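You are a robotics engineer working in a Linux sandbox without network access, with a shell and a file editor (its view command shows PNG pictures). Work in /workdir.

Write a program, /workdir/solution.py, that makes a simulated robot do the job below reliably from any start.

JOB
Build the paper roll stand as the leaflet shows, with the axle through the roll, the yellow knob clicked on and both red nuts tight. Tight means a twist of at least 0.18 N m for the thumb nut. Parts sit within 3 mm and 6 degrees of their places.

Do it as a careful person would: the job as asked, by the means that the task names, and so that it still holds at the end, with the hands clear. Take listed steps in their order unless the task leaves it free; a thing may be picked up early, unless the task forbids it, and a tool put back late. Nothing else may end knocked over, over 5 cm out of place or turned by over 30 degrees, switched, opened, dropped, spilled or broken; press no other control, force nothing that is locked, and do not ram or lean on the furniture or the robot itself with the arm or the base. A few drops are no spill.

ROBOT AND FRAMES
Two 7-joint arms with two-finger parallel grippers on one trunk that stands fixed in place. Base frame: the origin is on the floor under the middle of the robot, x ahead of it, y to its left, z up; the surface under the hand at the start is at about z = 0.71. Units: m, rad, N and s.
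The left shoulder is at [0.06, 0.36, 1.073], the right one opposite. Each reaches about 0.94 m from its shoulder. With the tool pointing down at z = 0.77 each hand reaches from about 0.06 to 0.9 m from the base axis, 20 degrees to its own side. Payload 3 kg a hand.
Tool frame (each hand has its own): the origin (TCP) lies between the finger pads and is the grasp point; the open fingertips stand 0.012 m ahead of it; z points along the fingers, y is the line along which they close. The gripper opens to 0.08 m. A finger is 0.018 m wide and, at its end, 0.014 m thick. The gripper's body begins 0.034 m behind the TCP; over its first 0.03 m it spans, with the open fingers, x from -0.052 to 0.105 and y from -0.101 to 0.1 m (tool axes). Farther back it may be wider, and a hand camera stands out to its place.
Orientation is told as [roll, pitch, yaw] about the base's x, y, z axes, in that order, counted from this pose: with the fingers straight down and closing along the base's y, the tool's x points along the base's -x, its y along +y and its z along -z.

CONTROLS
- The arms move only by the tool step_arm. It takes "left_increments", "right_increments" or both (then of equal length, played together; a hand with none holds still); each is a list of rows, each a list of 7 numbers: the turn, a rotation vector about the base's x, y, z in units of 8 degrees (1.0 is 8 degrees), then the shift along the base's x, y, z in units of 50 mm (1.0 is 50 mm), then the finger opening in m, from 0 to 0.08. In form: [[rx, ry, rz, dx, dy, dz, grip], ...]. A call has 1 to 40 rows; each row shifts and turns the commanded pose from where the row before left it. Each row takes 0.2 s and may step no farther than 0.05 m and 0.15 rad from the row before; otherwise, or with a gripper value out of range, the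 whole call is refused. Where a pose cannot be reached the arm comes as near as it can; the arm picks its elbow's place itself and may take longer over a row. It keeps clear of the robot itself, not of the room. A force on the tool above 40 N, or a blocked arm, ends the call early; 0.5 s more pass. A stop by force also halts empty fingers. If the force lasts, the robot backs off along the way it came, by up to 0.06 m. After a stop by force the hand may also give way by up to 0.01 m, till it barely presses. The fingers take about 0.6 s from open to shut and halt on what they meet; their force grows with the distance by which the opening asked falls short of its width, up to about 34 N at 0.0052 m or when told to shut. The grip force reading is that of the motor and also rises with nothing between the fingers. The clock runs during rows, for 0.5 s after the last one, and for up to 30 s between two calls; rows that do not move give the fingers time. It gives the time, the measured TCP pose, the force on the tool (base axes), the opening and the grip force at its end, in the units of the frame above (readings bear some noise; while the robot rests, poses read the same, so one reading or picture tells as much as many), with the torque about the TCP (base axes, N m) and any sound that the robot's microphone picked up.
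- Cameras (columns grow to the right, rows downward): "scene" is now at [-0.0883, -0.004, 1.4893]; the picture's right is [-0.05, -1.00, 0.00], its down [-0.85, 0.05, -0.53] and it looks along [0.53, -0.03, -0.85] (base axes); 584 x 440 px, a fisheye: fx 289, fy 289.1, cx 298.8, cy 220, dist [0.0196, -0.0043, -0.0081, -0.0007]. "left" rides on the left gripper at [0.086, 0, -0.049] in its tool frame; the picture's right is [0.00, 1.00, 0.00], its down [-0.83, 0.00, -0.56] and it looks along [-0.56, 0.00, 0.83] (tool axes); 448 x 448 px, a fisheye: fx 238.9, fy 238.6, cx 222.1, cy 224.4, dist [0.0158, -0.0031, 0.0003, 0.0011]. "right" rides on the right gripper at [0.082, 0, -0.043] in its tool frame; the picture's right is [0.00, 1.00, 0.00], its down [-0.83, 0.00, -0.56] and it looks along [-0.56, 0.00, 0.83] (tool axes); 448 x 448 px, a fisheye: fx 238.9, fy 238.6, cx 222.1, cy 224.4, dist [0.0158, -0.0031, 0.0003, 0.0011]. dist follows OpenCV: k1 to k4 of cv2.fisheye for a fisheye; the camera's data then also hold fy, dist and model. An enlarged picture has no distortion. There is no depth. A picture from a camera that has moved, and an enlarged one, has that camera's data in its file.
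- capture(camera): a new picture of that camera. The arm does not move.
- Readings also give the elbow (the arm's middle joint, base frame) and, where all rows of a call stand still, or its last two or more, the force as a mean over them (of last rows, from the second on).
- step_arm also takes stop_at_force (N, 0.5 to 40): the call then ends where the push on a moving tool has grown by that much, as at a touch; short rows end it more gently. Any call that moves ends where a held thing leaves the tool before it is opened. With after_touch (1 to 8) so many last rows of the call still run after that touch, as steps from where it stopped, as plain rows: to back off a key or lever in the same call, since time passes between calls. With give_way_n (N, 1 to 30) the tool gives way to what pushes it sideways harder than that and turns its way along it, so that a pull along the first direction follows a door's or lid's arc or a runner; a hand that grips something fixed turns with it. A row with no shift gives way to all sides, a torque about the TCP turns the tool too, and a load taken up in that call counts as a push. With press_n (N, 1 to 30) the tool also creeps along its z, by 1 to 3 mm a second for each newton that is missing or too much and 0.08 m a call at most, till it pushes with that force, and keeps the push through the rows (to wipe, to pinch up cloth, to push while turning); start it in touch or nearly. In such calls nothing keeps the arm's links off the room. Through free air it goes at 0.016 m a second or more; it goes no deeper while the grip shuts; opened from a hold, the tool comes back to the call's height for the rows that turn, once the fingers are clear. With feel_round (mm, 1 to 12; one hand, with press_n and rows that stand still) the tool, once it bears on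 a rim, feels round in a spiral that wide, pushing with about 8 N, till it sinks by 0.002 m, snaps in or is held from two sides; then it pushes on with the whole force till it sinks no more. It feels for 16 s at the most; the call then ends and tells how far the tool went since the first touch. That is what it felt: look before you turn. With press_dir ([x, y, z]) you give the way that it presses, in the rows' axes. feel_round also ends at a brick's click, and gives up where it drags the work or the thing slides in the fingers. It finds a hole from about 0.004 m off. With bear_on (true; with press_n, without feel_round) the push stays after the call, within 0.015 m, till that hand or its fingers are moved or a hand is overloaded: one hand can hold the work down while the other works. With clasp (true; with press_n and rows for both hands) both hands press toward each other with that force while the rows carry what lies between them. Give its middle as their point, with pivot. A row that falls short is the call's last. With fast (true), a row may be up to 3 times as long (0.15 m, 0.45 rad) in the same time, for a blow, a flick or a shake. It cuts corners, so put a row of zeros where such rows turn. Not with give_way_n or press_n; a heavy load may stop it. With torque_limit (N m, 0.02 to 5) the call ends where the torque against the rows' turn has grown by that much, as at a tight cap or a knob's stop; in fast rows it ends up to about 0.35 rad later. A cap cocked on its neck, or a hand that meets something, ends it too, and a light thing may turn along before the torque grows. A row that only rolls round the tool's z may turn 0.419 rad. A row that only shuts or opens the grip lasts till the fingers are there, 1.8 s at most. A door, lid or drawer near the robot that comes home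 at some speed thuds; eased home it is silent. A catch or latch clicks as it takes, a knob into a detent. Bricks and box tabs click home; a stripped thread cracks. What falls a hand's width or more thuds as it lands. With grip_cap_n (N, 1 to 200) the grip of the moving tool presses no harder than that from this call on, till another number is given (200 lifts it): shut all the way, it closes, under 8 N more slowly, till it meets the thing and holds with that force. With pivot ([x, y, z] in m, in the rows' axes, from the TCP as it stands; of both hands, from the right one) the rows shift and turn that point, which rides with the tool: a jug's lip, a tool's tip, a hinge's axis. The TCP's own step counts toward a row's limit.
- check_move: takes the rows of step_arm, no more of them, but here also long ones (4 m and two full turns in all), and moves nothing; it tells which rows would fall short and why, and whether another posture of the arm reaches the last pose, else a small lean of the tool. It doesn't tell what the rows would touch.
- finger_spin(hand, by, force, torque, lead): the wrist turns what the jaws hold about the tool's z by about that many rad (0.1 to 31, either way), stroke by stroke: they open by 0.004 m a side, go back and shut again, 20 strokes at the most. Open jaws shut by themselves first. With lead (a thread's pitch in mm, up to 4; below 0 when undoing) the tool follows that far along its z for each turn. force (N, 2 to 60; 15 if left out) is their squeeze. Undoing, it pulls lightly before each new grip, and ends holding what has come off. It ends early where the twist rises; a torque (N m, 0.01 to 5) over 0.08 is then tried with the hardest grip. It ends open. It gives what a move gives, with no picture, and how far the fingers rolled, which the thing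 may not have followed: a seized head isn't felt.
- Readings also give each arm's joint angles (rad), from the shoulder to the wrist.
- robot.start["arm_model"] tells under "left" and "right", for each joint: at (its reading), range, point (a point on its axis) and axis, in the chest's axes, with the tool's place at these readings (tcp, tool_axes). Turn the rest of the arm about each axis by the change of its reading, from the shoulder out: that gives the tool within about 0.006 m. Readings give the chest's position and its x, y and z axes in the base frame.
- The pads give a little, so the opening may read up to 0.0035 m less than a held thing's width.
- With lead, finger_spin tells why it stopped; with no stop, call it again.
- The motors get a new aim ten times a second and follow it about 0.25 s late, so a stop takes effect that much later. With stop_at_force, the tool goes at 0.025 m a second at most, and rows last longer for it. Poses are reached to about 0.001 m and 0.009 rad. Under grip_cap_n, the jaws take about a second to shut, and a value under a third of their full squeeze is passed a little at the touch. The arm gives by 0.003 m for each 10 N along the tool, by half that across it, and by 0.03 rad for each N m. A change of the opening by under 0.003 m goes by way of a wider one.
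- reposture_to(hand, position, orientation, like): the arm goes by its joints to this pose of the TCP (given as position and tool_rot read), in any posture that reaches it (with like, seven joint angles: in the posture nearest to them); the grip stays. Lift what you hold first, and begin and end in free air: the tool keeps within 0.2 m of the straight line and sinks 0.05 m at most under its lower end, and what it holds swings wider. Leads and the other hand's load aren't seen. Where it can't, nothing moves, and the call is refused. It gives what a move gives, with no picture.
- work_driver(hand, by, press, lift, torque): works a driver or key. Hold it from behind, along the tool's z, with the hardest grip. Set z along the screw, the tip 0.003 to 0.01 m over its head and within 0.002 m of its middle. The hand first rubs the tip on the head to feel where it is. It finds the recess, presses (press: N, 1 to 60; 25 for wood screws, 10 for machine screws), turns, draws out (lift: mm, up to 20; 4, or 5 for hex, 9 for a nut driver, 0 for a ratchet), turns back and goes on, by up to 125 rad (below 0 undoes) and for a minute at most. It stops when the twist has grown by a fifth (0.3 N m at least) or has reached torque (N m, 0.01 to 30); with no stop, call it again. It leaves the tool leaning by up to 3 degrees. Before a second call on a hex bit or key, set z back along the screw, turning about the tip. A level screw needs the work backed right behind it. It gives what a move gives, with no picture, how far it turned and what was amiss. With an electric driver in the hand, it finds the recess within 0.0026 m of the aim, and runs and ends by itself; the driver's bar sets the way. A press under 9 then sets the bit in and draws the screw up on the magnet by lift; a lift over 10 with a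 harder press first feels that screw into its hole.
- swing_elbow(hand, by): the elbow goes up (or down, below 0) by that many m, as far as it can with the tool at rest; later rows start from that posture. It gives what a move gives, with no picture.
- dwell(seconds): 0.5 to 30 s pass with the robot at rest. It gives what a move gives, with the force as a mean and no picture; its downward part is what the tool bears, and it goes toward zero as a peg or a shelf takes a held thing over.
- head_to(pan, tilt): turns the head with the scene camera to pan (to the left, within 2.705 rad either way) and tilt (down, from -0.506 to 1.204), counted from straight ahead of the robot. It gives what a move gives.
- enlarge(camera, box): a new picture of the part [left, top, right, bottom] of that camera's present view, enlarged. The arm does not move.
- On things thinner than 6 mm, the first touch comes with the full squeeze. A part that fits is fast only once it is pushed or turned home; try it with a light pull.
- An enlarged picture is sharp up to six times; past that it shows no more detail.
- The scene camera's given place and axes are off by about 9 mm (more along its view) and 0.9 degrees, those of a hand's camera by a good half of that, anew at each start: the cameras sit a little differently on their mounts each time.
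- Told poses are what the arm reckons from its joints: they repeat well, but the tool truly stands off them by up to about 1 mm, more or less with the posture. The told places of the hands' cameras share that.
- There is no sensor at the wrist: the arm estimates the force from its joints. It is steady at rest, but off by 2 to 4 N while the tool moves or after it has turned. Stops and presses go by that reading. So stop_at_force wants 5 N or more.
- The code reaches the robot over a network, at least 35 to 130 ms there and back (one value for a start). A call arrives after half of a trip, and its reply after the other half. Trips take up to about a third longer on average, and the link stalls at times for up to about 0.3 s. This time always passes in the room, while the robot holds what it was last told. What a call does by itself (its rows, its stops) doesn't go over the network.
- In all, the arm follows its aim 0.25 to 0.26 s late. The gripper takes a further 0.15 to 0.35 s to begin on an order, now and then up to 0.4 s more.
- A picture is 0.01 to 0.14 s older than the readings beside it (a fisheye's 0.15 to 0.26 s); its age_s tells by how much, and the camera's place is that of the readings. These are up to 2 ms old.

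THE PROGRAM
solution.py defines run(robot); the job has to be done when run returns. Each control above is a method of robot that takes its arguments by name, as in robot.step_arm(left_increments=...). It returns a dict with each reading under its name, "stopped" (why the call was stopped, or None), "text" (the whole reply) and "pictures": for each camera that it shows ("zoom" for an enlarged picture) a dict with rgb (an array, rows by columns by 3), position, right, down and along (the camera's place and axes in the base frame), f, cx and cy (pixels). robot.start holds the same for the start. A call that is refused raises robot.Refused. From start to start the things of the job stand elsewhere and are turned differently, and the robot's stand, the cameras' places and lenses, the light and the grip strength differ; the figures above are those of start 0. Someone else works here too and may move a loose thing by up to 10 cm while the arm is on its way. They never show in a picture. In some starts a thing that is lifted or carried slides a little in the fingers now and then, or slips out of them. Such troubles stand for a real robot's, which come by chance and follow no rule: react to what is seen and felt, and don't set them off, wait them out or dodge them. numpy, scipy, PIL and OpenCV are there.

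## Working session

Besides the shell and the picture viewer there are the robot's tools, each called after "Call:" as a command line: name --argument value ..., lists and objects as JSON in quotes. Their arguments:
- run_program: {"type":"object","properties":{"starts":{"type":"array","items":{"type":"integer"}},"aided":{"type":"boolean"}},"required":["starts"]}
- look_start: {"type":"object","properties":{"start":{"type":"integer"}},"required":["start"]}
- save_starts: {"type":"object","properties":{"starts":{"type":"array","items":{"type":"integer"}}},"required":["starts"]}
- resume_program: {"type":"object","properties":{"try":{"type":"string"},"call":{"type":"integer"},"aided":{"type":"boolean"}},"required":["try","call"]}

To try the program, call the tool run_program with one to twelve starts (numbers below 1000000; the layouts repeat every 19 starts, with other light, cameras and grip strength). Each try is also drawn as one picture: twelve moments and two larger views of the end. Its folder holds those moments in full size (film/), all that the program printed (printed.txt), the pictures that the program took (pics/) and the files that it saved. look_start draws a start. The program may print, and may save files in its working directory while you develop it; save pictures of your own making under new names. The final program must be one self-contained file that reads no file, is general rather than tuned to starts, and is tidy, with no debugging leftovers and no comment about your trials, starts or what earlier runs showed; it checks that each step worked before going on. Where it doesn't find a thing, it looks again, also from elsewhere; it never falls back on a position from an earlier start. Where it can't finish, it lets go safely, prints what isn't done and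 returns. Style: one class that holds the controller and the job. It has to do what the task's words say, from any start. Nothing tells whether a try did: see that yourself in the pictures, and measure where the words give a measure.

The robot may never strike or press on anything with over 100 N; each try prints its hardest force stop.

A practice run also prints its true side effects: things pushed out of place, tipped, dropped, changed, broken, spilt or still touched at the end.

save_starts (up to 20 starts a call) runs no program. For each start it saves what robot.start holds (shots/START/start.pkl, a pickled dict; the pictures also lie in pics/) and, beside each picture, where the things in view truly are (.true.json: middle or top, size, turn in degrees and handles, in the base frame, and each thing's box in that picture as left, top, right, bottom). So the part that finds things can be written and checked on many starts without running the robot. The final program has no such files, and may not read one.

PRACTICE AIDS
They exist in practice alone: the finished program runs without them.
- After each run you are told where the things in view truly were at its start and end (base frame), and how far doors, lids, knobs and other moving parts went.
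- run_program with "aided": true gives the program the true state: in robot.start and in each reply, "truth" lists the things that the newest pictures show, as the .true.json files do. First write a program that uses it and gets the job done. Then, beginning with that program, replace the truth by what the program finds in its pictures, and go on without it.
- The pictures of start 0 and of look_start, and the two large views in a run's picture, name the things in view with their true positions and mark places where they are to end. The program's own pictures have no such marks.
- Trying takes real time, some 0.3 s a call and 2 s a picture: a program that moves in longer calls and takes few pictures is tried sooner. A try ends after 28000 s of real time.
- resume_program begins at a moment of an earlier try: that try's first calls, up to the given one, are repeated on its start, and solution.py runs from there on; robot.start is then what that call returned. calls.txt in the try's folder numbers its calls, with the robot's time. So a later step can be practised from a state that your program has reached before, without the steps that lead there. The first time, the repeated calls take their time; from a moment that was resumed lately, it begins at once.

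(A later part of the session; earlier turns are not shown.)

```bash
cd /workdir; cat src/30_find.py
```

```text
    # ------------------------------------------------------------ finding

    def floor(self, pose):
        """The height of the board, tray or table under a place."""
        for support, height in (("board", 0.02), ("small tray", 0.004), ("large tray", 0.004)):
            if support in self.where:
                offset = carry(inv(self.where[support]), pose[:3, 3])
                if (np.abs(offset[:2]) < shape_of(support).solids[0].half[:2] - 0.005).all():
                    return TABLE + height
        return TABLE

    def occupied(self, name, eye, point):
        """Whether what shows at a point is known to be something other than this part."""
        column = point + np.outer(np.linspace(-0.08, 0.08, 17), [0, 0, 1])
        alike = [other for other in self.where if other != name and other not in self.carried()
                 and (shape_of(other) is shape_of(name) or (name, other) == ("roll", "ledge"))]
        return (any(distance(shape_of(other).solids[:3], carry(inv(self.where[other]), column)).min() < 0.006
                    for other in alike)
                or any(np.linalg.norm(np.cross(unit(point - eye), place - eye)) < 0.02 for place in self.mistaken))

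    def spot(self, view, name):
        """Looks for a loose part in a picture; tells whether it is there."""
        known, eye, flat = self.where, self.camera(view)[:3, 3], name == "board" or "tray" in name
        lowest, moved = points_of(name)[:, 2].min(), name in self.home and not flat
        heights = np.array([0.0] if name in SMALL else [0.0, 0.03, 0.08]) - lowest if moved else [shape_of(name).rest]
        resting, askew = doubt(6, 6, 0.6, 0.2, 0.2, 2), doubt(6, 6, 5, 4, 4, 3)
        guesses, found = [], []
        for height in heights:
            for rank, pose in enumerate(self.candidates(view, name, TABLE + height)):
                lift = 0 if flat else max(self.floor(pose) - lowest - pose[2, 3], 0)
                pose = at(*(eye - pose[:3, 3]) * lift / (eye[2] - pose[2, 3])) @ pose
                handicap = (0.04 if "tray" in name else 0.01) * rank
                if name != "board" or not self.home or apart(pose, known[name])[1] < 90:
                    guesses.append((pose, resting, handicap))
                if moved:
                    guesses += [(way, askew, handicap) for way in ways_to_lie(name, pose)]
                elif name == "ledge":  # it may rest on a tray's rim
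                    guesses.append((pose, askew, handicap + 0.06))
        for pose, spread, handicap in guesses:
            self.where = {**known, name: pose}
            share = self.fit([view], {name: spread}, 0.010)[name] + 0.12 * ("tray" in name)
            if share > SEEN and self.evidence[0].seen > (0.3 if name in self.home else 0.5):
                found.append((share * (0.6 + 0.4 * self.evidence[0].filled.mean()) - handicap, self.where))
        share, where = max(found, key=lambda item: item[0], default=(0, None))
        self.where = where if share > SEEN else known
        return share > SEEN

    def search(self, first, *names):
        """Looks over the table, from one place after another, until these parts are found in their order."""
        missing = list(names)
        posts = [(0.42, 0.36, 0), (0.58, 0.33, 0), (0.48, 0.08, -20), (0.4, 0.5, -60), (0.62, 0.1, -90)]
        if names[0] in self.where:
            x, y = self.where[names[0]][:2, 3]
            posts.insert(0, (np.clip(x, 0.4, 0.62), np.clip(y * SIDE[first], -0.05, 0.45), 0))
        for (x, y, yaw), hand in product(posts, (first, OTHER[first])):
            if not self.held[hand]:
                self.go(hand, at(x, y * SIDE[hand], TABLE + 0.35) @ down(yaw * SIDE[hand], 15))
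            view = self.look(hand)
            while missing and self.spot(view, missing[0]):
                missing.pop(0)
            if not self.held[hand] and (missing or hand != first):
                self.park(hand)
            if not missing:
                return
        self.mistaken.clear()
        raise RuntimeError(f"the {missing[0]} is not to be seen")

    def examine(self, hand, name, guesses):
        """Makes out from two near views which of these guesses fits a part; tells whether any does."""
        points = np.vstack([carry(pose, points_of(name)[::4]) for pose in guesses])
        low, high = points.min(0), points.max(0)
        views, found = [], []
        for yaws, tilt in (((0, 30, -30, 60, -60), 22), ((-75, 75, -50, 50, -100, 100), 48)):
            self.watch(hand, (low + high) / 2, [yaw * SIDE[hand] for yaw in yaws], 0.16 + 0.4 * max(high - low), tilt)
            views.append(self.look(hand, points, 0.025))
        usual = raised(level(guesses[0]), TABLE + shape_of(name).rest), doubt(8, 8, 0.6, 0.2, 0.2, 7)
        for self.where[name], spread in [usual, *((pose, doubt(8, 8, 8, 7, 7, 7)) for pose in guesses)]:
            self.fit(views, {name: spread}, 0.016)
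            found.append((self.fit(views, {name: LOOSE}, 0.005)[name], self.where[name]))
        share, self.where[name] = max(found, key=lambda item: item[0])
        if name in ("axle", "roll"):
            direction = self.where[name][:3, 0]
            self.where[name] = level(self.where[name]) @ turn("y", -np.degrees(np.arcsin(direction[2])))
        if share > SEEN:
            self.doubted.discard(name)
        return share > SEEN

    def find_again(self, name):
        """Finds a part that has been moved or dropped. The axle may be in the roll."""
        hand = "right" if name in SMALL or name in FORKS else "left"
        if self.held[hand]:
            self.put_down(hand)
        self.park(OTHER[hand])
        if name in self.riders("roll"):
            depth = -self.mounted.pop(name)[1][0, 3]
            guesses = [self.where["roll"] @ turn("z", flip) @ at(-x, 0, -0.0035)
                       for flip in (0, 180) for x in depth + np.arange(-0.075, 0.08, 0.015) if x > 0.1]
            if self.examine(hand, name, guesses):
                self.note_axle()
                return
        before = self.where[name]
        self.mounted.pop(name, None)
        self.search(hand, name)
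        if name == "board":
            self.watch(hand, self.where[name][:3, 3], [0, -30, 30], 0.32, 25)
            self.measure({hand: self.corners(name)}, {name: BOARD})
        elif not self.examine(hand, name, ways_to_lie(name, self.where[name])):
            self.mistaken.append(carry(self.where[name], centre_of(name)))
            self.where[name] = before
            raise RuntimeError(f"what looked like the {name} is something else")

    def note_axle(self):
        """Counts the axle as riding in the roll, which then points the way the axle does."""
        if self.where["roll"][:3, 0] @ self.where["axle"][:3, 0] < 0:
            self.where["roll"] = self.where["roll"] @ turn("z", 180)
        self.mounted["axle"] = "roll", at(carry(inv(self.where["roll"]), self.where["axle"][:3, 3])[0], 0, -0.0035)

    def calibrate(self):
        """Finds how the cameras truly sit on the hands and which way round the board lies, from six views of it."""
        views = []
        for hand in HANDS:
            self.correction[hand] = np.eye(4)
            for reach, yaw, tilt in ((0.34, 0, 16), (0.27, -85, 38), (0.27, 35, 34)):
                poses = [self.facing(hand, self.where["board"][:3, 3], reach, yaw * share * SIDE[hand], tilt + more)
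                         for share in (1, 0.7) for more in (0, 10, 20)]
                self.go(hand, poses[self.choose(hand, poses)])
                views.append(self.look(hand, self.corners("board"), 0.025))
            self.park(hand)
        board, results = raised(level(self.where["board"]), TABLE + 0.02), []
        for flip in (0, 180):
            self.where["board"], self.correction = board @ turn("z", flip), dict.fromkeys(HANDS, np.eye(4))
            self.fit(views, {"board": doubt(8, 8, 0.03, 0.05, 0.05, 3)}, 0.02, calibrate=True)
            shares = [self.agreement([e for e in self.evidence if e.view is view]) for view in views]
            results.append((shares, self.where["board"], self.correction))
        shares, self.where["board"], self.correction = max(results, key=lambda result: sum(result[0]))
        if min(shares) < SEEN - 0.12:
            raise RuntimeError("the board does not show alike in all pictures")

    def measure(self, cameras, spreads, search=0.006):
        """Measures parts anew. cameras: for each hand that looks, its points of interest.

        Each part has to be about where it is expected, but a held one may have slid in the fingers.
        Parts other than the first may be out of sight."""
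        if "board" in spreads:
            self.where["board"] = raised(level(self.where["board"]), TABLE + 0.02)
        views = [self.look(hand, points) for hand, points in cameras.items()]
        before, results = (self.where, self.in_hand), []
        wide = {}
        while len(results) < 1 + bool(wide):
            self.where, self.in_hand = map(dict, before)
            if wide:
                self.fit(views, wide, search * 3)
            shares = self.fit(views, spreads, search)
            shares = {name: share for i, (name, share) in enumerate(shares.items())
                      if i == 0 or sum(e.length.sum() for e in self.evidence if e.name == name) > 15}
            results.append((np.mean(list(shares.values())) - 0.03 * bool(wide), shares, self.where, self.in_hand))
            wide = {name: SLID if name in self.held.values() else spreads[name] * 3 for name, share in shares.items()
                    if name in self.held.values() or share < SEEN + 0.1} or wide
        _, shares, self.where, self.in_hand = max(results, key=lambda result: result[0])
        glimpsed = set(list(shares)[1:]) & set(self.riders("board"))
        if missed := [name for name, share in shares.items() if share < SEEN - (0.25 if name in glimpsed else 0.07)]:
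            self.where, self.in_hand = before
            self.doubted.update(missed)
            raise RuntimeError(f"the {missed[0]} is not where it was")
        self.doubted -= set(shares)

    def watch(self, hand, point, yaws, reach=0.28, tilt=50):
        """Brings a free hand's camera to look at a point, with the first of these headings that it can take."""
        poses = [self.facing(hand, point, reach + more, yaw, tilt - steeper)
                 for more, steeper in ((0, 0), (0, 12), (0.06, 6), (0.06, 22), (0.03, 45)) for yaw in yaws]
        self.go(hand, poses[self.choose(hand, poses, room=0.03)])

    def around(self, name, x=0.0, y=0.0, z=0.0, size=0.03):
        """Points that span a ball around a place on a part."""
        return carry(self.where[name], np.vstack([np.eye(3), -np.eye(3)]) * size + [x, y, z])

    def on_board(self, name):
        return inv(self.where["board"]) @ self.where[name]

    def confirm(self, name, seat, cameras, spread=LOOSE / 2, tolerance=0.0045):
        """Counts a part as mounted once it is seen in that seat on the board; in doubt, a closer look decides."""
        def sits():
            marks = [[0, 0, 0], [0.04, 0, 0]] if name in FORKS else ENDS
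            off = np.linalg.norm(carry(self.on_board(name), marks) - carry(seat, marks), axis=1).max()
            return off < tolerance and not self.doubted

        self.where[name] = self.where["board"] @ seat
        with suppress(RuntimeError):
            self.measure(cameras, {name: spread, "board": BOARD / 2})
        if not sits():
            self.find_again("board")
            if not (self.examine("left", name, [self.where["board"] @ seat]) and sits()):
                self.doubted.add(name)
                raise RuntimeError(f"the {name} does not sit in its place")
        self.mounted[name] = "board", seat

    # ------------------------------------------------------------ handling

    def close_on(self, hand, name):
        self.set_grip(hand, 0.0)
        if not -0.006 < self.opening(hand) - width_of(name) < 0.003:
            self.set_grip(hand, width_of(name) + 0.018)
            self.doubted.add(name)
            raise RuntimeError(f"the fingers did not close on the {name} as they should")
        if name in SMALL:
            x, y, _ = self.tool(hand)[:3, 1] @ self.where[name][:3, :3]
            self.where[name] = self.where[name] @ turn("z", np.degrees(np.arctan2(-x, y)))
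        self.held[hand], self.in_hand[hand] = name, inv(self.tool(hand)) @ self.where[name]

    def let_go(self, hand, back=0.05, extra=0.016):
        """Opens the fingers a little and draws them back."""
        self.held[hand] = None
        self.entry.pop(hand, None)
        self.set_grip(hand, min(self.opening(hand) + extra, OPEN))
        if back:
            self.move(hand, self.aim[hand] @ at(z=-back))

    def take(self, hand, name, grasps, spread):
        """Grips a part at the first of these grasps, given in its frame, that is free; tells whether one is."""
        def goal(grasp):
            pose = self.where[name] @ grasp
            return at(z=max(self.floor(pose) + 0.0015 - self.hull(hand, pose)[:, 2].min(), 0)) @ pose

        self.set_grip(hand, width_of(name) + 0.011)
        within = ["axle"] if name == "roll" and "axle" in self.mounted else []
        for _ in range(3):
            if (index := self.best_of(hand, map(goal, grasps), [name, *within], back=0.07)) is None:
                return False
            grasp, expected = grasps[index], self.where[name]
            self.go(hand, goal(grasp) @ at(z=-0.07))
            self.measure({hand: self.corners(name)}, {name: spread})
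            if name not in SMALL or apart(expected, self.where[name])[0] < 0.003:
                break
        self.move(hand, goal(grasp) @ at(z=-0.028), speed=0.1)
        self.measure({hand: self.corners(name)}, {name: spread / 2})
        self.move(hand, goal(grasp) @ at(z=-0.024), settle=0)
        if not self.creep(hand, goal(grasp)):
            self.doubted.add(name)
            raise RuntimeError(f"the {hand} hand met something on its way to the {name}")
        self.close_on(hand, name)
        for support in ("small tray", "large tray"):
            place = carry(inv(self.where[support]), self.where[name][:3, 3])
            if name in SMALL and -0.011 < (np.abs(place) - shape_of(support).solids[0].half)[:2].max() < 0.006:
                self.try_loose(hand, support, place)
        return True

    def try_loose(self, hand, support, place):
        """Lifts a part that was gripped at a place on a tray's rim by a little; it stays if the tray comes along."""
        name, start, lying = self.held[hand], self.aim[hand], self.where[support]
        self.fit([self.look(hand)], {support: doubt(3, 3, 0.1, 0.1, 0.1, 1)})
        self.move(hand, at(z=0.01) @ start, speed=0.02)
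        self.fit([self.look(hand)], {support: doubt(0.5, 0.5, 5, 2, 2, 0.2)}, 0.015)
        risen = (carry(self.where[support], place) - carry(lying, place))[2]
        self.where[support] = lying
        if risen > 0.005:
            self.stuck += 1
            self.creep(hand, start)
            self.let_go(hand)
            raise RuntimeError(f"the {name} is stuck fast on the {support}")

    def deepen(self, hand, depth):
        """Slips the fingers further down over what they hold, opened so little that they pass a rim beside it."""
        name = self.held[hand]
        self.let_go(hand, 0, width_of(name) + 0.0015 - self.opening(hand))
        self.creep(hand, at(z=-depth) @ self.aim[hand], 0.005, 6)
        self.close_on(hand, name)

    def grasp(self, hand, name, grasp, spread):
        """Grips a part that cannot be laid elsewhere."""
        if not self.take(hand, name, [grasp], spread):
            raise RuntimeError(f"the {hand} hand cannot get at the {name}")

    def fetch(self, hand, name, grasp, heading=0):
        """Picks up a loose part at this grasp, a round one with the hand turned as near to heading as can be.

        One that has tumbled or lies awkwardly is first laid right."""
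        for _ in range(4):
            if self.held[hand] == name:
                return
            self.park(OTHER[hand])
            pose = self.where[name]
            grasps = [turn("x", 180 * (name in FORKS and pose[2, 2] < 0)) @ grasp]
            upright = pose[2, 2] > 0.8 or name in FORKS
            if name in SMALL and upright:
                if abs(pose[2, 3] - self.floor(pose)) < 0.005:
                    pose = self.where[name] = raised(level(pose), self.floor(pose))
                yaws = sorted(YAWS, key=lambda yaw: abs(self.heading(hand, pose @ turn("z", yaw) @ grasp)[0] - heading))
                grasps = [at(z=height) @ turn("z", yaw) @ grasp for height in (0, 0.005) for yaw in yaws]
            if upright and self.take(hand, name, grasps, RESTING):
                return
            self.lay_right(hand, name)
        raise RuntimeError(f"the {name} does not come to lie right")

    def lay_right(self, hand, name):
        """Takes a part any way it can be taken and lays it down where it is easy to get at."""
        if not self.take(hand, name, grasps_of(name, self.where[name]), LOOSE / 2):
            self.doubted.add(name)
            raise RuntimeError(f"the {hand} hand cannot get at the {name}")
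        self.put_down(hand)
        self.examine(hand, name, ways_to_lie(name, self.where[name]))
        self.find_doubted()

    def bring(self, hand, target):
        """The tool pose that puts the held part at target."""
        return target @ inv(self.where[self.held[hand]]) @ self.aim[hand]

    def line_up(self, hand, target, spreads, cameras, marks, precision=0.0005):
        """Measures the held part against its seat and moves it until its marks are where target() has them."""
        name = self.held[hand]
        for attempt in range(6):
            if attempt < 3:
                self.measure(cameras, {part: spread / (1 + 2 * attempt) for part, spread in spreads.items()})
            miss = carry(target(), marks) - carry(self.where[name], marks)
            if np.linalg.norm(miss, axis=1).max() < precision * (1 + attempt / 2):
                self.entry.setdefault(hand, self.aim[hand])
                return
            shift_only = len(marks) == 1 and apart(self.where[name], target())[1] < 0.6
            goal = at(*miss[0]) @ self.where[name] if shift_only else target()
            self.move(hand, self.bring(hand, goal), speed=0.05, settle=3)
        raise RuntimeError(f"the {name} cannot be lined up")

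    def put_down(self, hand):
        """Lays a long part back where it lay at first, and any other at the most open place on the small tray."""
        name = self.held[hand]
        if name in SMALL or name in FORKS:
            others = np.vstack([self.corners(other) for other in self.where if other != name and "tray" not in other])
            places = [carry(self.where["small tray"], [x, y, 0.004])
                      for x, y in product((-0.05, -0.025, 0, 0.025, 0.05), repeat=2)]
            place = max(places, key=lambda place: np.linalg.norm(others - place, axis=1).min())
            middle = carry(self.in_hand[hand], centre_of(name))
            poses = [at(*place) @ down(yaw, setting_lean(name, self.in_hand[hand])[0]) @ at(*-middle) for yaw in YAWS]
            poses = [at(z=place[2] - self.hull(hand, pose)[:, 2].min()) @ pose for pose in poses]
            if name in FORKS:
                poses.sort(key=lambda pose: abs(wrap(yaw_of(pose @ self.in_hand[hand]) - yaw_of(self.home[name]))))
        else:
            lying = self.home[name] @ (at(z=0.016) @ turn("x", 180) if self.in_hand[hand][2, 2] > 0 else at())
            poses = [at(x) @ lying @ inv(self.in_hand[hand]) for x in (0, -0.012, 0.012, -0.025, 0.025)]
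        pose = poses[self.choose(hand, [at(z=0.005) @ pose for pose in poses], ["small tray", "large tray"])]
        self.go(hand, at(z=0.02) @ pose)
        self.creep(hand, pose, 0.008, 6)
        self.doubted |= {name, *self.riders(name)}
        self.let_go(hand)

    def find_doubted(self):
        fixed = set(self.riders("board")) - set(NUTS)
        self.doubted = {"board" if name in fixed else name for name in self.doubted}
        while self.doubted:
            self.find_again(min(self.doubted, key=lambda name: (name != "board", name == "axle", name)))

    def recover(self):
        """Gets the hands clear after something has gone wrong, and looks for the parts that may have moved."""
        self.note(self.robot.dwell(seconds=2))
        self.aim = {hand: self.tool(hand) for hand in HANDS}
        for hand in filter(self.lost, HANDS):
            self.doubted |= {self.held[hand], *self.riders(self.held[hand])}
            self.held[hand] = None
        for hand, name in self.held.items():
            with suppress(RuntimeError):
                if name and (name in self.mounted or name == self.held[OTHER[hand]]):
                    self.let_go(hand)
                elif name and hand in self.entry:
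                    self.creep(hand, self.entry.pop(hand), 0.03, 15)
                elif not name and self.aim[hand][2, 3] < TABLE + 0.25:
                    self.let_go(hand, 0.05, self.grip[hand] - self.opening(hand) if self.grip[hand] else 0.016)
        for hand in sorted(HANDS, key=lambda hand: self.held[hand] is not None):
            if self.held[hand] in self.doubted or self.held[hand] in SMALL and self.twist(hand) > 1.2:
                self.put_down(hand)
            if not self.held[hand]:
                self.set_grip(hand, OPEN)
            if not self.held[hand] or self.twist(hand) > 1.2:
                try:
                    self.park(hand)
                except RuntimeError:
                    self.park(OTHER[hand])
                    self.park(hand)
        if self.home:
            self.find_doubted()
        for hand in HANDS:
            if not self.held[hand]:
                self.park(hand)
```

```bash
cd /workdir; sed -n 1,260p src/40_job.py
```

```text
    # ------------------------------------------------------------ the job

    def survey(self):
        self.where.clear()
        for hand in HANDS:
            self.park(hand)
        self.search("right", "board")
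        self.park("right")
        self.calibrate()
        self.search("right", *FORKS, "small tray", *SMALL)
        self.park("right")
        self.search("left", "ledge", "bar", "axle", "roll", "large tray")
        self.park("left")
        for name in ("ledge", "bar", "roll"):
            self.point_right(name)
        self.home = dict(self.where)

    def hand_over(self, name):
        """The right hand offers a side piece so that the left can grip it from its forked end."""
        face_down = self.in_hand["right"][2, 2] > 0
        offer = at(0.45, -0.04, TABLE + 0.16) @ turn("z", 90) @ turn("y", -45) @ turn("x", 180 * face_down)
        grasp = FORK_GRASPS[int(face_down)]
        self.go("right", self.bring("right", offer))
        self.set_grip("left", 0.074)
        self.go("left", self.where[name] @ grasp @ at(z=-0.06))
        self.measure({"left": self.corners(name)}, {name: LOOSE})
        self.move("left", self.where[name] @ grasp @ at(z=-0.035), speed=0.1)
        self.measure({"left": self.corners(name)}, {name: LOOSE / 2})
        if not self.creep("left", self.where[name] @ grasp):
            raise RuntimeError("the left hand bumped into the side piece")
        self.close_on("left", name)
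        self.let_go("right", 0.08)
        self.park("right")

    def mount_fork(self, name):
        if self.held["left"] != name:
            self.fetch("right", name, at(0.016, 0, 0.0085) @ down())
            self.hand_over(name)
        taken = [seat[0, 3] for seat in self.riders("board").values()]
        slots = [at(x, SLOT_Y * MM) for x in (-SLOT_X * MM, SLOT_X * MM) if x not in taken]
        slots.sort(key=lambda slot: apart(self.where["board"] @ slot, at(*SHOULDER["left"], TABLE))[0])
        seats = [slot @ turn("z", yaw) @ turn("y", -90) for slot in slots for yaw in (0, 180)]
        poses = [self.bring("left", self.where["board"] @ seat @ at(0.019)) for seat in seats]
        order = sorted(range(len(seats)), key=lambda i: (i // 2, self.heading("left", poses[i])[2]))
        seat = seats[order[self.choose("left", [poses[i] for i in order], ["board"])]]

        def target(gap=0.019):
            return self.where["board"] @ seat @ at(gap)

        self.go("left", self.bring("left", target(0.04)))
        self.measure({"left": self.corners("board")}, {name: HELD * 1.5, "board": BOARD})
        self.move("left", self.bring("left", target()), speed=0.05)
        self.line_up("left", target, {name: HELD, "board": BOARD / 2}, {"left": self.corners(name)}, [[-0.015, 0, 0]])
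        self.press("left", 10, 2.4)
        if self.on_board(name)[2, 3] > 0.012:
            self.press("left", 12, feel_round=4)
        self.press("left", 12, 1)
        if self.on_board(name)[2, 3] > 0.003:
            raise RuntimeError(f"the {name} does not go down into its slot")
        self.let_go("left", 0.04)
        self.confirm(name, seat, {"left": self.corners(name)})

    def plan_slide(self):
        """A way for the board to lie crosswise between the trays, studs toward the robot, and what is in it."""
        board, footprint = self.where["board"], [box(-150, 150, -75, 75, -99, 99)]
        walls = np.vstack([self.corners(name) for name in ("large tray", "small tray", "ledge")])[::3]
        small = np.array([self.where[name][:3, 3] for name in SMALL])
        depth = self.where["large tray"][0, 3]
        middle = (self.corners("large tray")[:, 1].min() + self.corners("small tray")[:, 1].max()) / 2
        plans = []
        for x, y, yaw, early in product(depth + np.arange(-0.09, 0.02, 0.015), middle + np.arange(-0.05, 0.051, 0.01),
                                        (-92, -100), (1.0, 3.0)):
            shift, angle = np.array([x, y, board[2, 3]]) - board[:3, 3], wrap(yaw - yaw_of(board))
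            way = [at(*shift * min(t * early, 1)) @ board @ turn("z", angle * max(1 - (1 - t) * (1 + early) / 2, 0))
                   for t in np.linspace(0, 1, 25)]
            gaps = np.array([distance(footprint, carry(inv(pose), np.vstack([small, walls]))) for pose in way[2::2]])
            hindering = [name for name, gap in zip(SMALL, gaps.min(0)) if gap < 0.03]
            cost = (-10 * min(gaps[:, len(SMALL):].min(), 0.02) + 0.02 * len(hindering) + 0.001 * abs(yaw + 90)
                    + 0.3 * abs(x - depth + 0.02) + 0.1 * abs(y - middle) + 2 * self.strain(way[-1]))
            plans.append((cost, way, hindering))
        return min(plans, key=lambda plan: plan[0])[1:]

    @staticmethod
    def strain(board):
        """By how much a board lies too far off for the second side piece, or too far or near for the nuts."""
        def reach(hand, x, y):
            return np.linalg.norm(carry(board, [x * MM, y * MM, 0])[:2] - SHOULDER[hand])

        return max(reach("left", SLOT_X, SLOT_Y) - 0.74, reach("right", -STUD_X, STUD_Y) - 0.77,
                   *(NEAR - reach(hand, -SIDE[hand] * STUD_X, STUD_Y) for hand in HANDS), 0)

    def put_aside(self, name):
        """Moves a nut or the knob out of the way."""
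        self.fetch("right", name, at(z=0.016) @ down())
        self.put_down("right")
        self.measure({"right": self.around(name)}, {name: RESTING})

    def turn_board(self):
        """Slides the board round by its mounted side piece, so that both hands can work on the axle's ends."""
        if self.held["right"]:
            self.put_aside(self.held["right"])
        for _ in range(4):
            if abs(wrap(yaw_of(self.where["board"]) + 95)) < 13 and self.strain(self.where["board"]) < 0.025:
                return
            way, hindering = self.plan_slide()
            for name in hindering:
                self.put_aside(name)
            self.park("right")
            name, seat = next(iter(self.riders("board").items()))
            lengths = []
            for grasp in FORK_GRASPS:
                yaws = np.array([self.heading("left", pose @ seat @ grasp)[::2] for pose in way])
                free = (yaws[:, 1] < WRIST) & (np.abs(np.diff(yaws[:, 0], prepend=yaws[0, 0])) < 90)
                lengths.append(np.cumprod(free).sum())
            self.grasp("left", name, FORK_GRASPS[np.argmax(lengths)], LOOSE / 2)
            self.doubted.add("board")
            grip = inv(way[0]) @ at(z=0.0005) @ self.aim["left"]
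            route = self.route("left", [pose @ grip for pose in way[:max(lengths)]], 0.012)
            try:
                arrived = self.play({"left": route + route[-1:] * 2}, stop_at_force=16)
            finally:
                self.where["board"] = self.where[name] @ inv(seat)
            self.let_go("left", 0.09)
            self.measure({"left": self.corners("board")}, {"board": BOARD * 2}, 0.012)
            if not arrived:
                raise RuntimeError("the board caught on something")
        raise RuntimeError("the board does not come round")

    def point_right(self, name):
        """Counts a part whose ends are alike as pointing the way the board does."""
        if self.where[name][1, 0] > 0:
            self.where[name] = self.where[name] @ turn("z", 180)

    def axle_pose(self, tip, rise=0.0):
        """The axle in line with the roll, its tip at that place along it."""
        return level(self.where["roll"]) @ at(tip - AXLE, 0, rise)

    def watch_axle(self):
        self.watch("right", carry(self.where["roll"], [-0.15, 0, 0.02]), [65, 75, 55, 90], 0.44, 60)

    def aim_axle(self):
        """Brings the axle's tip before the roll. The left hand sights along it, the right watches from the side."""
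        def both():
            return np.vstack([self.corners("axle"), self.around("roll", -0.05, size=0.04)])

        self.point_right("roll")
        self.go("left", self.bring("left", self.axle_pose(-0.125, 0.05)))
        self.watch_axle()
        self.measure({"left": None, "right": both()}, {"axle": HELD, "roll": LYING / 3}, 0.01)
        self.move("left", *(self.bring("left", self.axle_pose(tip)) for tip in (-0.125, -0.115)), speed=0.05)
        self.line_up("left", lambda: self.axle_pose(-0.115), {"axle": HELD, "roll": doubt(0.5, 1, 1, 0.2, 0.2, 0.2)},
                     {"left": self.around("axle", 0.15, size=0.03), "right": both()}, [[AXLE, 0, 0]], 0.001)

    def push_axle(self):
        """Pushes the axle through the roll in stages, making sure that the roll stays where it is."""
        for tip in (-0.09, -0.05, 0.12):
            if tip > carry(inv(self.where["roll"]) @ self.where["axle"], [AXLE, 0, 0])[0]:
                through = self.creep("left", self.bring("left", self.axle_pose(tip)), 0.04)
                before = self.where["roll"]
                self.measure({"right": self.corners("roll")}, {"roll": doubt(4, 1, 1, 0.2, 0.2, 0.2)})
                if not through or apart(before, self.where["roll"])[0] > 0.006:
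                    raise RuntimeError("the axle does not go through the roll")
                self.note_axle()
        self.creep("left", self.bring("left", self.axle_pose(AXLE - AXLE_X, -0.003)))
        self.let_go("left", 0.08)
        self.measure({"left": self.corners("axle")}, {"axle": LOOSE / 2, "roll": LYING / 2})
        self.where["roll"] = level(self.where["roll"])
        self.note_axle()

    def thread_roll(self):
        """Puts the axle through the roll as that lies on its tray, till it stands out alike at both ends."""
        if not self.held["left"]:
            self.watch("left", self.where["roll"][:3, 3], [-90, -60, 0], 0.24, 30)
            self.measure({"left": self.corners("roll")}, {"roll": LYING / 2})
            if not self.riders("roll"):
                self.point_right("roll")
            off, angle = apart(self.where["roll"], self.home["roll"])
            if off > 0.04 or angle > 12:
                self.lay_right("left", "roll")
        by_head = at(-0.0115, 0, 0.002) @ down(0, -12)
        if not self.riders("roll"):
            self.fetch("left", "axle", by_head)
            self.aim_axle()
            self.push_axle()
        elif abs(self.riders("roll")["axle"][0, 3] + AXLE_X) > 0.003:
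            self.grasp("left", "axle", by_head, LYING / 2)
            self.watch_axle()
            self.push_axle()
        self.park("right")

    def mount_roll(self):
        if self.held["left"] != "roll":
            self.thread_roll()
            self.fetch("left", "roll", ROLL_GRASP)
        depth = self.riders("roll")["axle"][0, 3]

        def target(height=0.129):
            """The roll over the stand, with equal room to the side piece for its end and for the axle's head."""
            return self.where["board"] @ at(np.clip(-(depth + 0.125) / 2, -0.002, 0.002), SLOT_Y * MM, height)

        self.go("left", self.bring("left", target(0.145)))
        self.watch("right", carry(self.where["board"], [0.06, 0.035, 0.07]), [45, 60, 30, 75], 0.3, 52)
        cameras = {"left": None, "right": np.vstack([self.corners(name) for name in ("axle", *FORKS)])}
        self.measure(cameras, {"roll": HELD, "board": BOARD})
        self.line_up("left", target, {"roll": HELD, "board": BOARD / 2}, cameras, ENDS, 0.001)
        self.measure({"right": cameras["right"]}, {"axle": doubt(5, 2, 2, 0.1, 0.2, 0.2)}, 0.012)
        if abs((inv(self.where["roll"]) @ self.where["axle"])[0, 3] - depth) > 0.007:
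            self.doubted |= {"roll", "axle"}
            raise RuntimeError("the axle has slid in the roll")
        if not self.creep("left", self.bring("left", target(AXLE_Z - 0.002))):
            raise RuntimeError("the axle does not go down into the side pieces")
        self.let_go("left", 0.07)
        along = self.on_board("roll")[0, 3]
        self.confirm("roll", at(along, SLOT_Y * MM, ROLL_Z), cameras)
        self.mounted["axle"] = "board", at(along + depth, SLOT_Y * MM, AXLE_Z)
        self.follow(self.where)
        self.park("right")

    def slide(self, hand, x, **options):
        """Moves what the hand holds along the board to that place; tells whether it got there untouched."""
        along = x - self.on_board(self.held[hand])[0, 3]
        return self.creep(hand, at(*self.where["board"][:3, 0] * along) @ self.aim[hand], **options)

    def seat_axle(self, off=0.0):
        """Counts axle and knob as sitting in the stand, that far off its middle."""
        self.mounted["axle"] = "board", at(off - AXLE_X, SLOT_Y * MM, AXLE_Z)
        self.mounted["knob"] = "board", at(off + AXLE_X, SLOT_Y * MM, AXLE_Z) @ turn("y", 90)
        self.follow(self.where)

    def mount_knob(self):
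        """The left hand holds the axle by its head while the right pushes the knob on."""
        self.fetch("right", "knob", at(z=0.017) @ down(0, -15), 140)

        def target(gap=0.018):
            return self.where["axle"] @ at(AXLE + gap) @ turn("y", 90)

        self.go("right", self.bring("right", at(z=0.04) @ target(0.03)))
        self.move("right", self.bring("right", target()), speed=0.1)
        facing = yaw_of(self.where["board"]) + 90
        self.watch("left", target()[:3, 3], [facing, facing - 15, facing - 30, facing - 45], 0.27, 55)
        tip = self.around("axle", AXLE + 0.012, size=0.035)
        self.measure({"right": None, "left": tip}, {"knob": HELD, "board": BOARD})
        self.line_up("right", target, {"knob": HELD / 2, "axle": ALONG}, {"right": tip, "left": tip},
                     [[0, 0, 0]], 0.0007)
        self.grasp("left", "axle", HEAD_GRASP, ALONG)
        self.slide("left", -AXLE_X + 0.001, speed=0.01)
        for beyond in (0.002, 0.005, 0.008, None):
            free = beyond and self.slide("right", AXLE_X - beyond, speed=0.012, force=15)
            if self.reading.get("heard") and self.on_board("knob")[0, 3] < AXLE_X + 0.005:
                break
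            if not free:
                raise RuntimeError("the knob does not click on")
        self.seat_axle()
        self.let_go("right", 0.04)
        self.slide("left", -AXLE_X, speed=0.01)
        self.let_go("left", 0.04)
        self.park("right")

    def centre_roll(self):
```

```bash
cd /workdir; sed -n 261,490p src/40_job.py; cat src/90_run.py; cat build.py
```

```text
        """Slides the axle, and then the roll on it, to the middle of the stand."""
        spreads = {"roll": ALONG, "knob": doubt(0.5, 0.5, 2, 0.1, 0.1, 0.1), "board": BOARD / 2}
        for trial in range(5):
            self.watch("left", self.where["roll"][:3, 3], [0, -15, -30], 0.26, 40)
            self.measure({"left": self.corners("axle")}, spreads)
            off = {"axle": self.on_board("knob")[0, 3] - AXLE_X, "roll": self.on_board("roll")[0, 3]}
            self.mounted["roll"] = "board", at(off["roll"], SLOT_Y * MM, ROLL_Z)
            self.seat_axle(off["axle"])
            name = next((name for name in off if abs(off[name]) > 0.0014 + 0.0002 * trial), None)
            if not name:
                return
            self.grasp("left", name, ROLL_GRASP if name == "roll" else HEAD_GRASP, ALONG / 2)
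            self.creep("left", at(z=0.002 * (name == "roll")) @ self.aim["left"])
            self.slide("left", self.on_board(name)[0, 3] - off[name], speed=0.01)
            self.let_go("left", 0.07)
        raise RuntimeError("the roll does not stay in the middle")

    def mount_ledge(self):
        if not self.held["left"]:
            self.point_right("ledge")
            self.fetch("left", "ledge", at(-0.025, 0, 0.014) @ down())
        forks = sorted(FORKS, key=lambda name: self.mounted[name][1][0, 3])

        def target(height=PRONG_Z + 0.005):
            """The ledge with its windows over the prongs, however the side pieces lean."""
            left, right = (carry(self.where[name], [PRONG_Z, 0, 0]) for name in forks)
            yaw = np.degrees(np.arctan2(*(right - left)[1::-1]))
            return at(*((left + right) / 2 + [0, 0, height - PRONG_Z])) @ turn("z", yaw)

        self.go("left", self.bring("left", target(PRONG_Z + 0.028)))
        self.watch("right", carry(self.where["board"], [0.1, 0.035, 0.08]), [45, 60, 30, 75], 0.27, 52)
        self.measure({"left": None, "right": None}, {"ledge": HELD * 1.5, "board": BOARD})
        self.move("left", self.bring("left", target()), speed=0.05)
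        leaning = doubt(0.3, 0.5, 0.5, 0.3, 0.7, 0.3)
        self.line_up("left", target, {"ledge": HELD, "fork1": leaning, "fork2": leaning},
                     {"left": None, "right": self.around(forks[1], 0.07, size=0.05)}, ENDS, 0.0008)
        self.creep("left", at(z=LEDGE_Z - PRONG_Z - 0.006) @ self.aim["left"], 0.01, 6)
        if self.on_board("ledge")[2, 3] > LEDGE_Z + 0.004:
            raise RuntimeError("the ledge does not go down over the prongs")
        self.let_go("left", 0.07)
        self.confirm("ledge", at(0, SLOT_Y * MM, LEDGE_Z), dict.fromkeys(HANDS))

    def mount_bar(self):
        """Held by its end, clear of the stand, the bar goes over the far stud first and then over the near one."""
        far, near = [[STUD_X * MM, 0, 0]], [[-STUD_X * MM, 0, 0]]
        if not self.held["left"]:
            self.point_right("bar")
            self.fetch("left", "bar", at(-0.133, 0, 0.016) @ down(180, 50))
            self.deepen("left", 0.0055)
            self.move("left", at(z=0.04) @ self.aim["left"], speed=0.1)
        self.measure({"left": None}, {"bar": HELD})
        if abs(self.in_hand["left"][2, 0] - np.sin(np.radians(50))) > 0.06:
            self.doubted.add("bar")
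            raise RuntimeError("the bar has tipped in the fingers")

        def target(height, tilt=1.5):
            return self.where["board"] @ at(STUD_X * MM, STUD_Y * MM, height) @ turn("y", tilt) @ at(-STUD_X * MM)

        self.go("left", self.bring("left", target(STUD_Z + 0.05)))
        self.watch("right", carry(target(STUD_Z), far[0]), [45, 60, 30, 75], 0.2, 40)
        self.measure({"left": None, "right": None}, {"bar": HELD, "board": BOARD}, 0.01)
        self.move("left", self.bring("left", target(STUD_Z + 0.012)), speed=0.05)
        cameras = {"left": None, "right": self.around("bar", 0.12, size=0.035)}
        spreads = {"bar": HELD / 2, "board": BOARD / 2}
        self.line_up("left", lambda: target(STUD_Z + 0.008), spreads, cameras, far)
        self.creep("left", at(z=-0.012) @ self.aim["left"], 0.01, 6)
        self.line_up("left", lambda: target(STUD_Z - 0.004), spreads, cameras, near, 0.0007)
        self.creep("left", at(z=-0.008) @ self.aim["left"], 0.01, 6)
        self.creep("left", self.bring("left", target(0.001, 1.3)), 0.01, 6)
        if carry(self.on_board("bar"), near)[0, 2] > 0.014:
            raise RuntimeError("the bar does not go down over the studs")
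        self.let_go("left", 0.05, 0.01)
        self.confirm("bar", at(0, STUD_Y * MM), dict.fromkeys(HANDS), doubt(1, 1, 1, 0.1, 0.5, 0.3))

    def at_stud(self, side, height, yaw):
        """A pose on the axis of the left or right stud, turned from facing the stand."""
        return self.where["board"] @ at(-SIDE[side] * STUD_X * MM, STUD_Y * MM, height) @ turn("z", 90 + yaw)

    def off_stud(self, name, side):
        return np.linalg.norm((self.where[name] - self.at_stud(side, 0, 0))[:2, 3])

    def start_nut(self, name, side):
        """Sets a nut on a stud and gives it a first turn.

        One camera judges badly how far off the nut is; if that comes to rest on top of the stud, the touch tells."""
        def target(gap=0.012):
            return self.at_stud(side, STUD_Z + gap, STROKES[side][0])

        def height():
            return self.on_board(name)[2, 3] - STUD_Z

        def screw_on():
            self.press("right", 5, 1.2)
            self.press("right", 4, 1.6, [self.bring("right", self.where[name] @ turn("z", -angle))
                                         for angle in range(10, 51, 10)])
            return height() < -0.003

        self.fetch("right", name, at(z=0.016) @ down())
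        self.go("right", self.bring("right", target(0.032)))
        self.measure({"right": None}, {"board": BOARD})
        self.move("right", self.bring("right", target()), speed=0.05)
        self.line_up("right", target, {name: HELD / 2, "board": BOARD / 2},
                     {"right": self.around(name, z=-0.015, size=0.045)}, [[0, 0, 0]], 0.0004)
        self.creep("right", at(z=-0.009) @ self.aim["right"])
        if not screw_on():
            sight = self.in_hand["right"][:3, 3] - (self.mount["right"] @ self.correction["right"])[:3, 3]
            self.in_hand["right"] = at(*sight * height() / sight[2]) @ self.in_hand["right"]
            self.move("right", at(z=0.005) @ self.aim["right"], speed=0.03)
            self.move("right", self.bring("right", target(0.003)), speed=0.1, settle=3)
            if not screw_on():
                self.press("right", 6, 1, feel_round=3)
        if not -0.009 < height() < -0.003 or self.off_stud(name, side) > 0.0045:
            raise RuntimeError(f"the {name} does not go over its stud")
        self.let_go("right", 0, 0.008)

    def mount_on_stud(self, name, side):
        """Counts a nut as sitting on the axis of its stud; returns its height there."""
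        height = self.on_board(name)[2, 3]
        self.where[name] = self.at_stud(side, height, 0)
        self.mounted[name] = "board", self.on_board(name)
        return height

    def nut_grasp(self, name, hand, share=0.0):
        """The tool pose on a mounted nut, at that share of a stroke."""
        height = 0.012 + max(self.on_board(name)[2, 3], 0.014) - 0.0006 * share
        return self.at_stud(hand, height, np.interp(share, (0, 1), STROKES[hand])) @ down()

    def spin(self, name, hand, strokes):
        """Winds a nut on, with a grip so light that the fingers slip once it is seated."""
        self.move(hand, self.nut_grasp(name, hand), settle=1)
        poses = [self.aim[hand] @ turn("z", 24 * k) for k in range(4)]
        stroke = [0.0, *poses[1:], poses[3], 0.036, *poses[2::-1], poses[0]]
        if not self.play({hand: stroke * strokes}, grip_cap_n=10):
            raise RuntimeError(f"the {name} cannot be turned")

    def wrench(self, name, hand):
        """Turns a nut in small steps with the hardest grip until it resists.

        Returns the twist that it took then, and whether its corners pried the fingers apart."""
        self.move(hand, self.nut_grasp(name, hand), settle=1)
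        self.set_grip(hand, 0.0)
        openings, twists = [], [0.0, 0.0]
        for _ in range(12):
            if not self.play({hand: [self.aim[hand] @ turn("z", 6)] * 2}) or self.opening(hand) < 0.022:
                raise RuntimeError(f"the {name} cannot be turned")
            openings.append(self.opening(hand))
            twists.append(self.reading[hand + "_wrist_torque"][2])
            pried = openings[-1] - min(openings) > 0.0007
            if resists := pried or np.mean(twists[-3:]) > 0.42:
                break
        self.set_grip(hand, 0.036)
        return resists * (twists[-1] - self.reading[hand + "_wrist_torque"][2]), pried

    def tighten(self, name, hand):
        """Runs a nut down to the bar and turns it on until it takes well over the twist that is asked for.

        The twist reads badly in some postures; a nut that twice pries open the hardest grip takes enough."""
        self.mount_on_stud(name, hand)
        self.park(OTHER[hand])
        self.set_grip(hand, 0.04)
        if apart(self.aim[hand], self.nut_grasp(name, hand))[0] > 0.02:
            self.go(hand, at(z=0.025) @ self.nut_grasp(name, hand))
            self.measure({hand: None}, {"board": BOARD})
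            self.creep(hand, self.nut_grasp(name, hand))
        pryings = 0
        for _ in range(10):
            self.measure({hand: self.around(name, size=0.04)},
                         {name: doubt(0.2, 0.2, 2, 0.1, 0.1, 0.1), "board": BOARD / 2})
            height = self.mount_on_stud(name, hand)
            if not pryings:
                self.spin(name, hand, 8 if height > 0.0125 else 4)
            if pryings or height < 0.013:
                twist, pried = self.wrench(name, hand)
                pryings += pried
                if twist > 0.3 or pryings == 2:
                    self.move(hand, at(z=0.04) @ self.aim[hand])
                    return
        raise RuntimeError(f"the {name} does not get tight")

    def mount_nut(self, name, side):
        if self.held["right"] or self.off_stud(name, side) > 0.006:
            self.start_nut(name, side)
        self.tighten(name, side)

    def inspect(self):
        """Looks whether the ledge, which lies loose on the prongs, is still in its place, and puts it back if not."""
        if "ledge" not in self.mounted:
            self.mount_ledge()
        self.watch("left", self.where["ledge"][:3, 3], [0, -15, -30], 0.3, 40)
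        self.confirm("ledge", self.mounted.pop("ledge")[1], {"left": self.corners("ledge")}, tolerance=0.009)

    def attempt(self, step, *arguments):
        """Does a step, recovering and trying again unless a part is stuck for good; tells whether it worked."""
        for trial in range(7):
            try:
                if trial:
                    self.recover()
                step(*arguments)
                return True
            except (RuntimeError, self.robot.Refused) as trouble:
                print(f"Trouble: {trouble}.")
                if self.stuck > 1:
                    break
        return False

    def clear_hands(self):
        for hand in HANDS:
            if self.held[hand]:
                self.put_down(hand)
            self.park(hand)

    def build(self):
        steps = [("finding the parts", self.survey),
                 ("the first side piece", self.mount_fork, "fork1"),
                 ("turning the board", self.turn_board),
                 ("the second side piece", self.mount_fork, "fork2"),
                 ("the roll on its axle", self.mount_roll),
                 ("the knob", self.mount_knob),
                 ("centring the roll", self.centre_roll),
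                 ("the ledge", self.mount_ledge),
                 ("the bar", self.mount_bar),
                 ("the right nut", self.mount_nut, "nut1", "right"),
                 ("the left nut", self.mount_nut, "nut2", "left"),
                 ("the last look", self.inspect)]
        while steps and self.attempt(*steps[0][1:]):
            steps.pop(0)
        self.attempt(self.clear_hands)
        print("Not done: " + ", ".join(step[0] for step in steps) + "." if steps else "The stand is built.")


def run(robot):
    StandBuilder(robot).build()
"build.py            -> final solution.py;  build.py MAIN.py [mark.pkl] -> dev build (optionally resuming from a saved state)"
import sys,glob,base64,zlib,pickle
files=sorted(glob.glob('/workdir/src/[0-9]*.py'))
if len(sys.argv)>1: files=[f for f in files if not f.endswith('90_run.py')]
s=''.join(open(f).read() for f in files)
if len(sys.argv)>1:
    s+='\n'+open('/workdir/dev.py').read()+'\n'+open('/workdir/'+sys.argv[1]).read()
    if len(sys.argv)>2:
        d=open(sys.argv[2],'rb').read(); s+=f'\nSTATE={base64.b64encode(zlib.compress(d))!r}\n'; print('resume at call',pickle.loads(d)['calls'])
open('/workdir/solution.py','w').write(s)
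```

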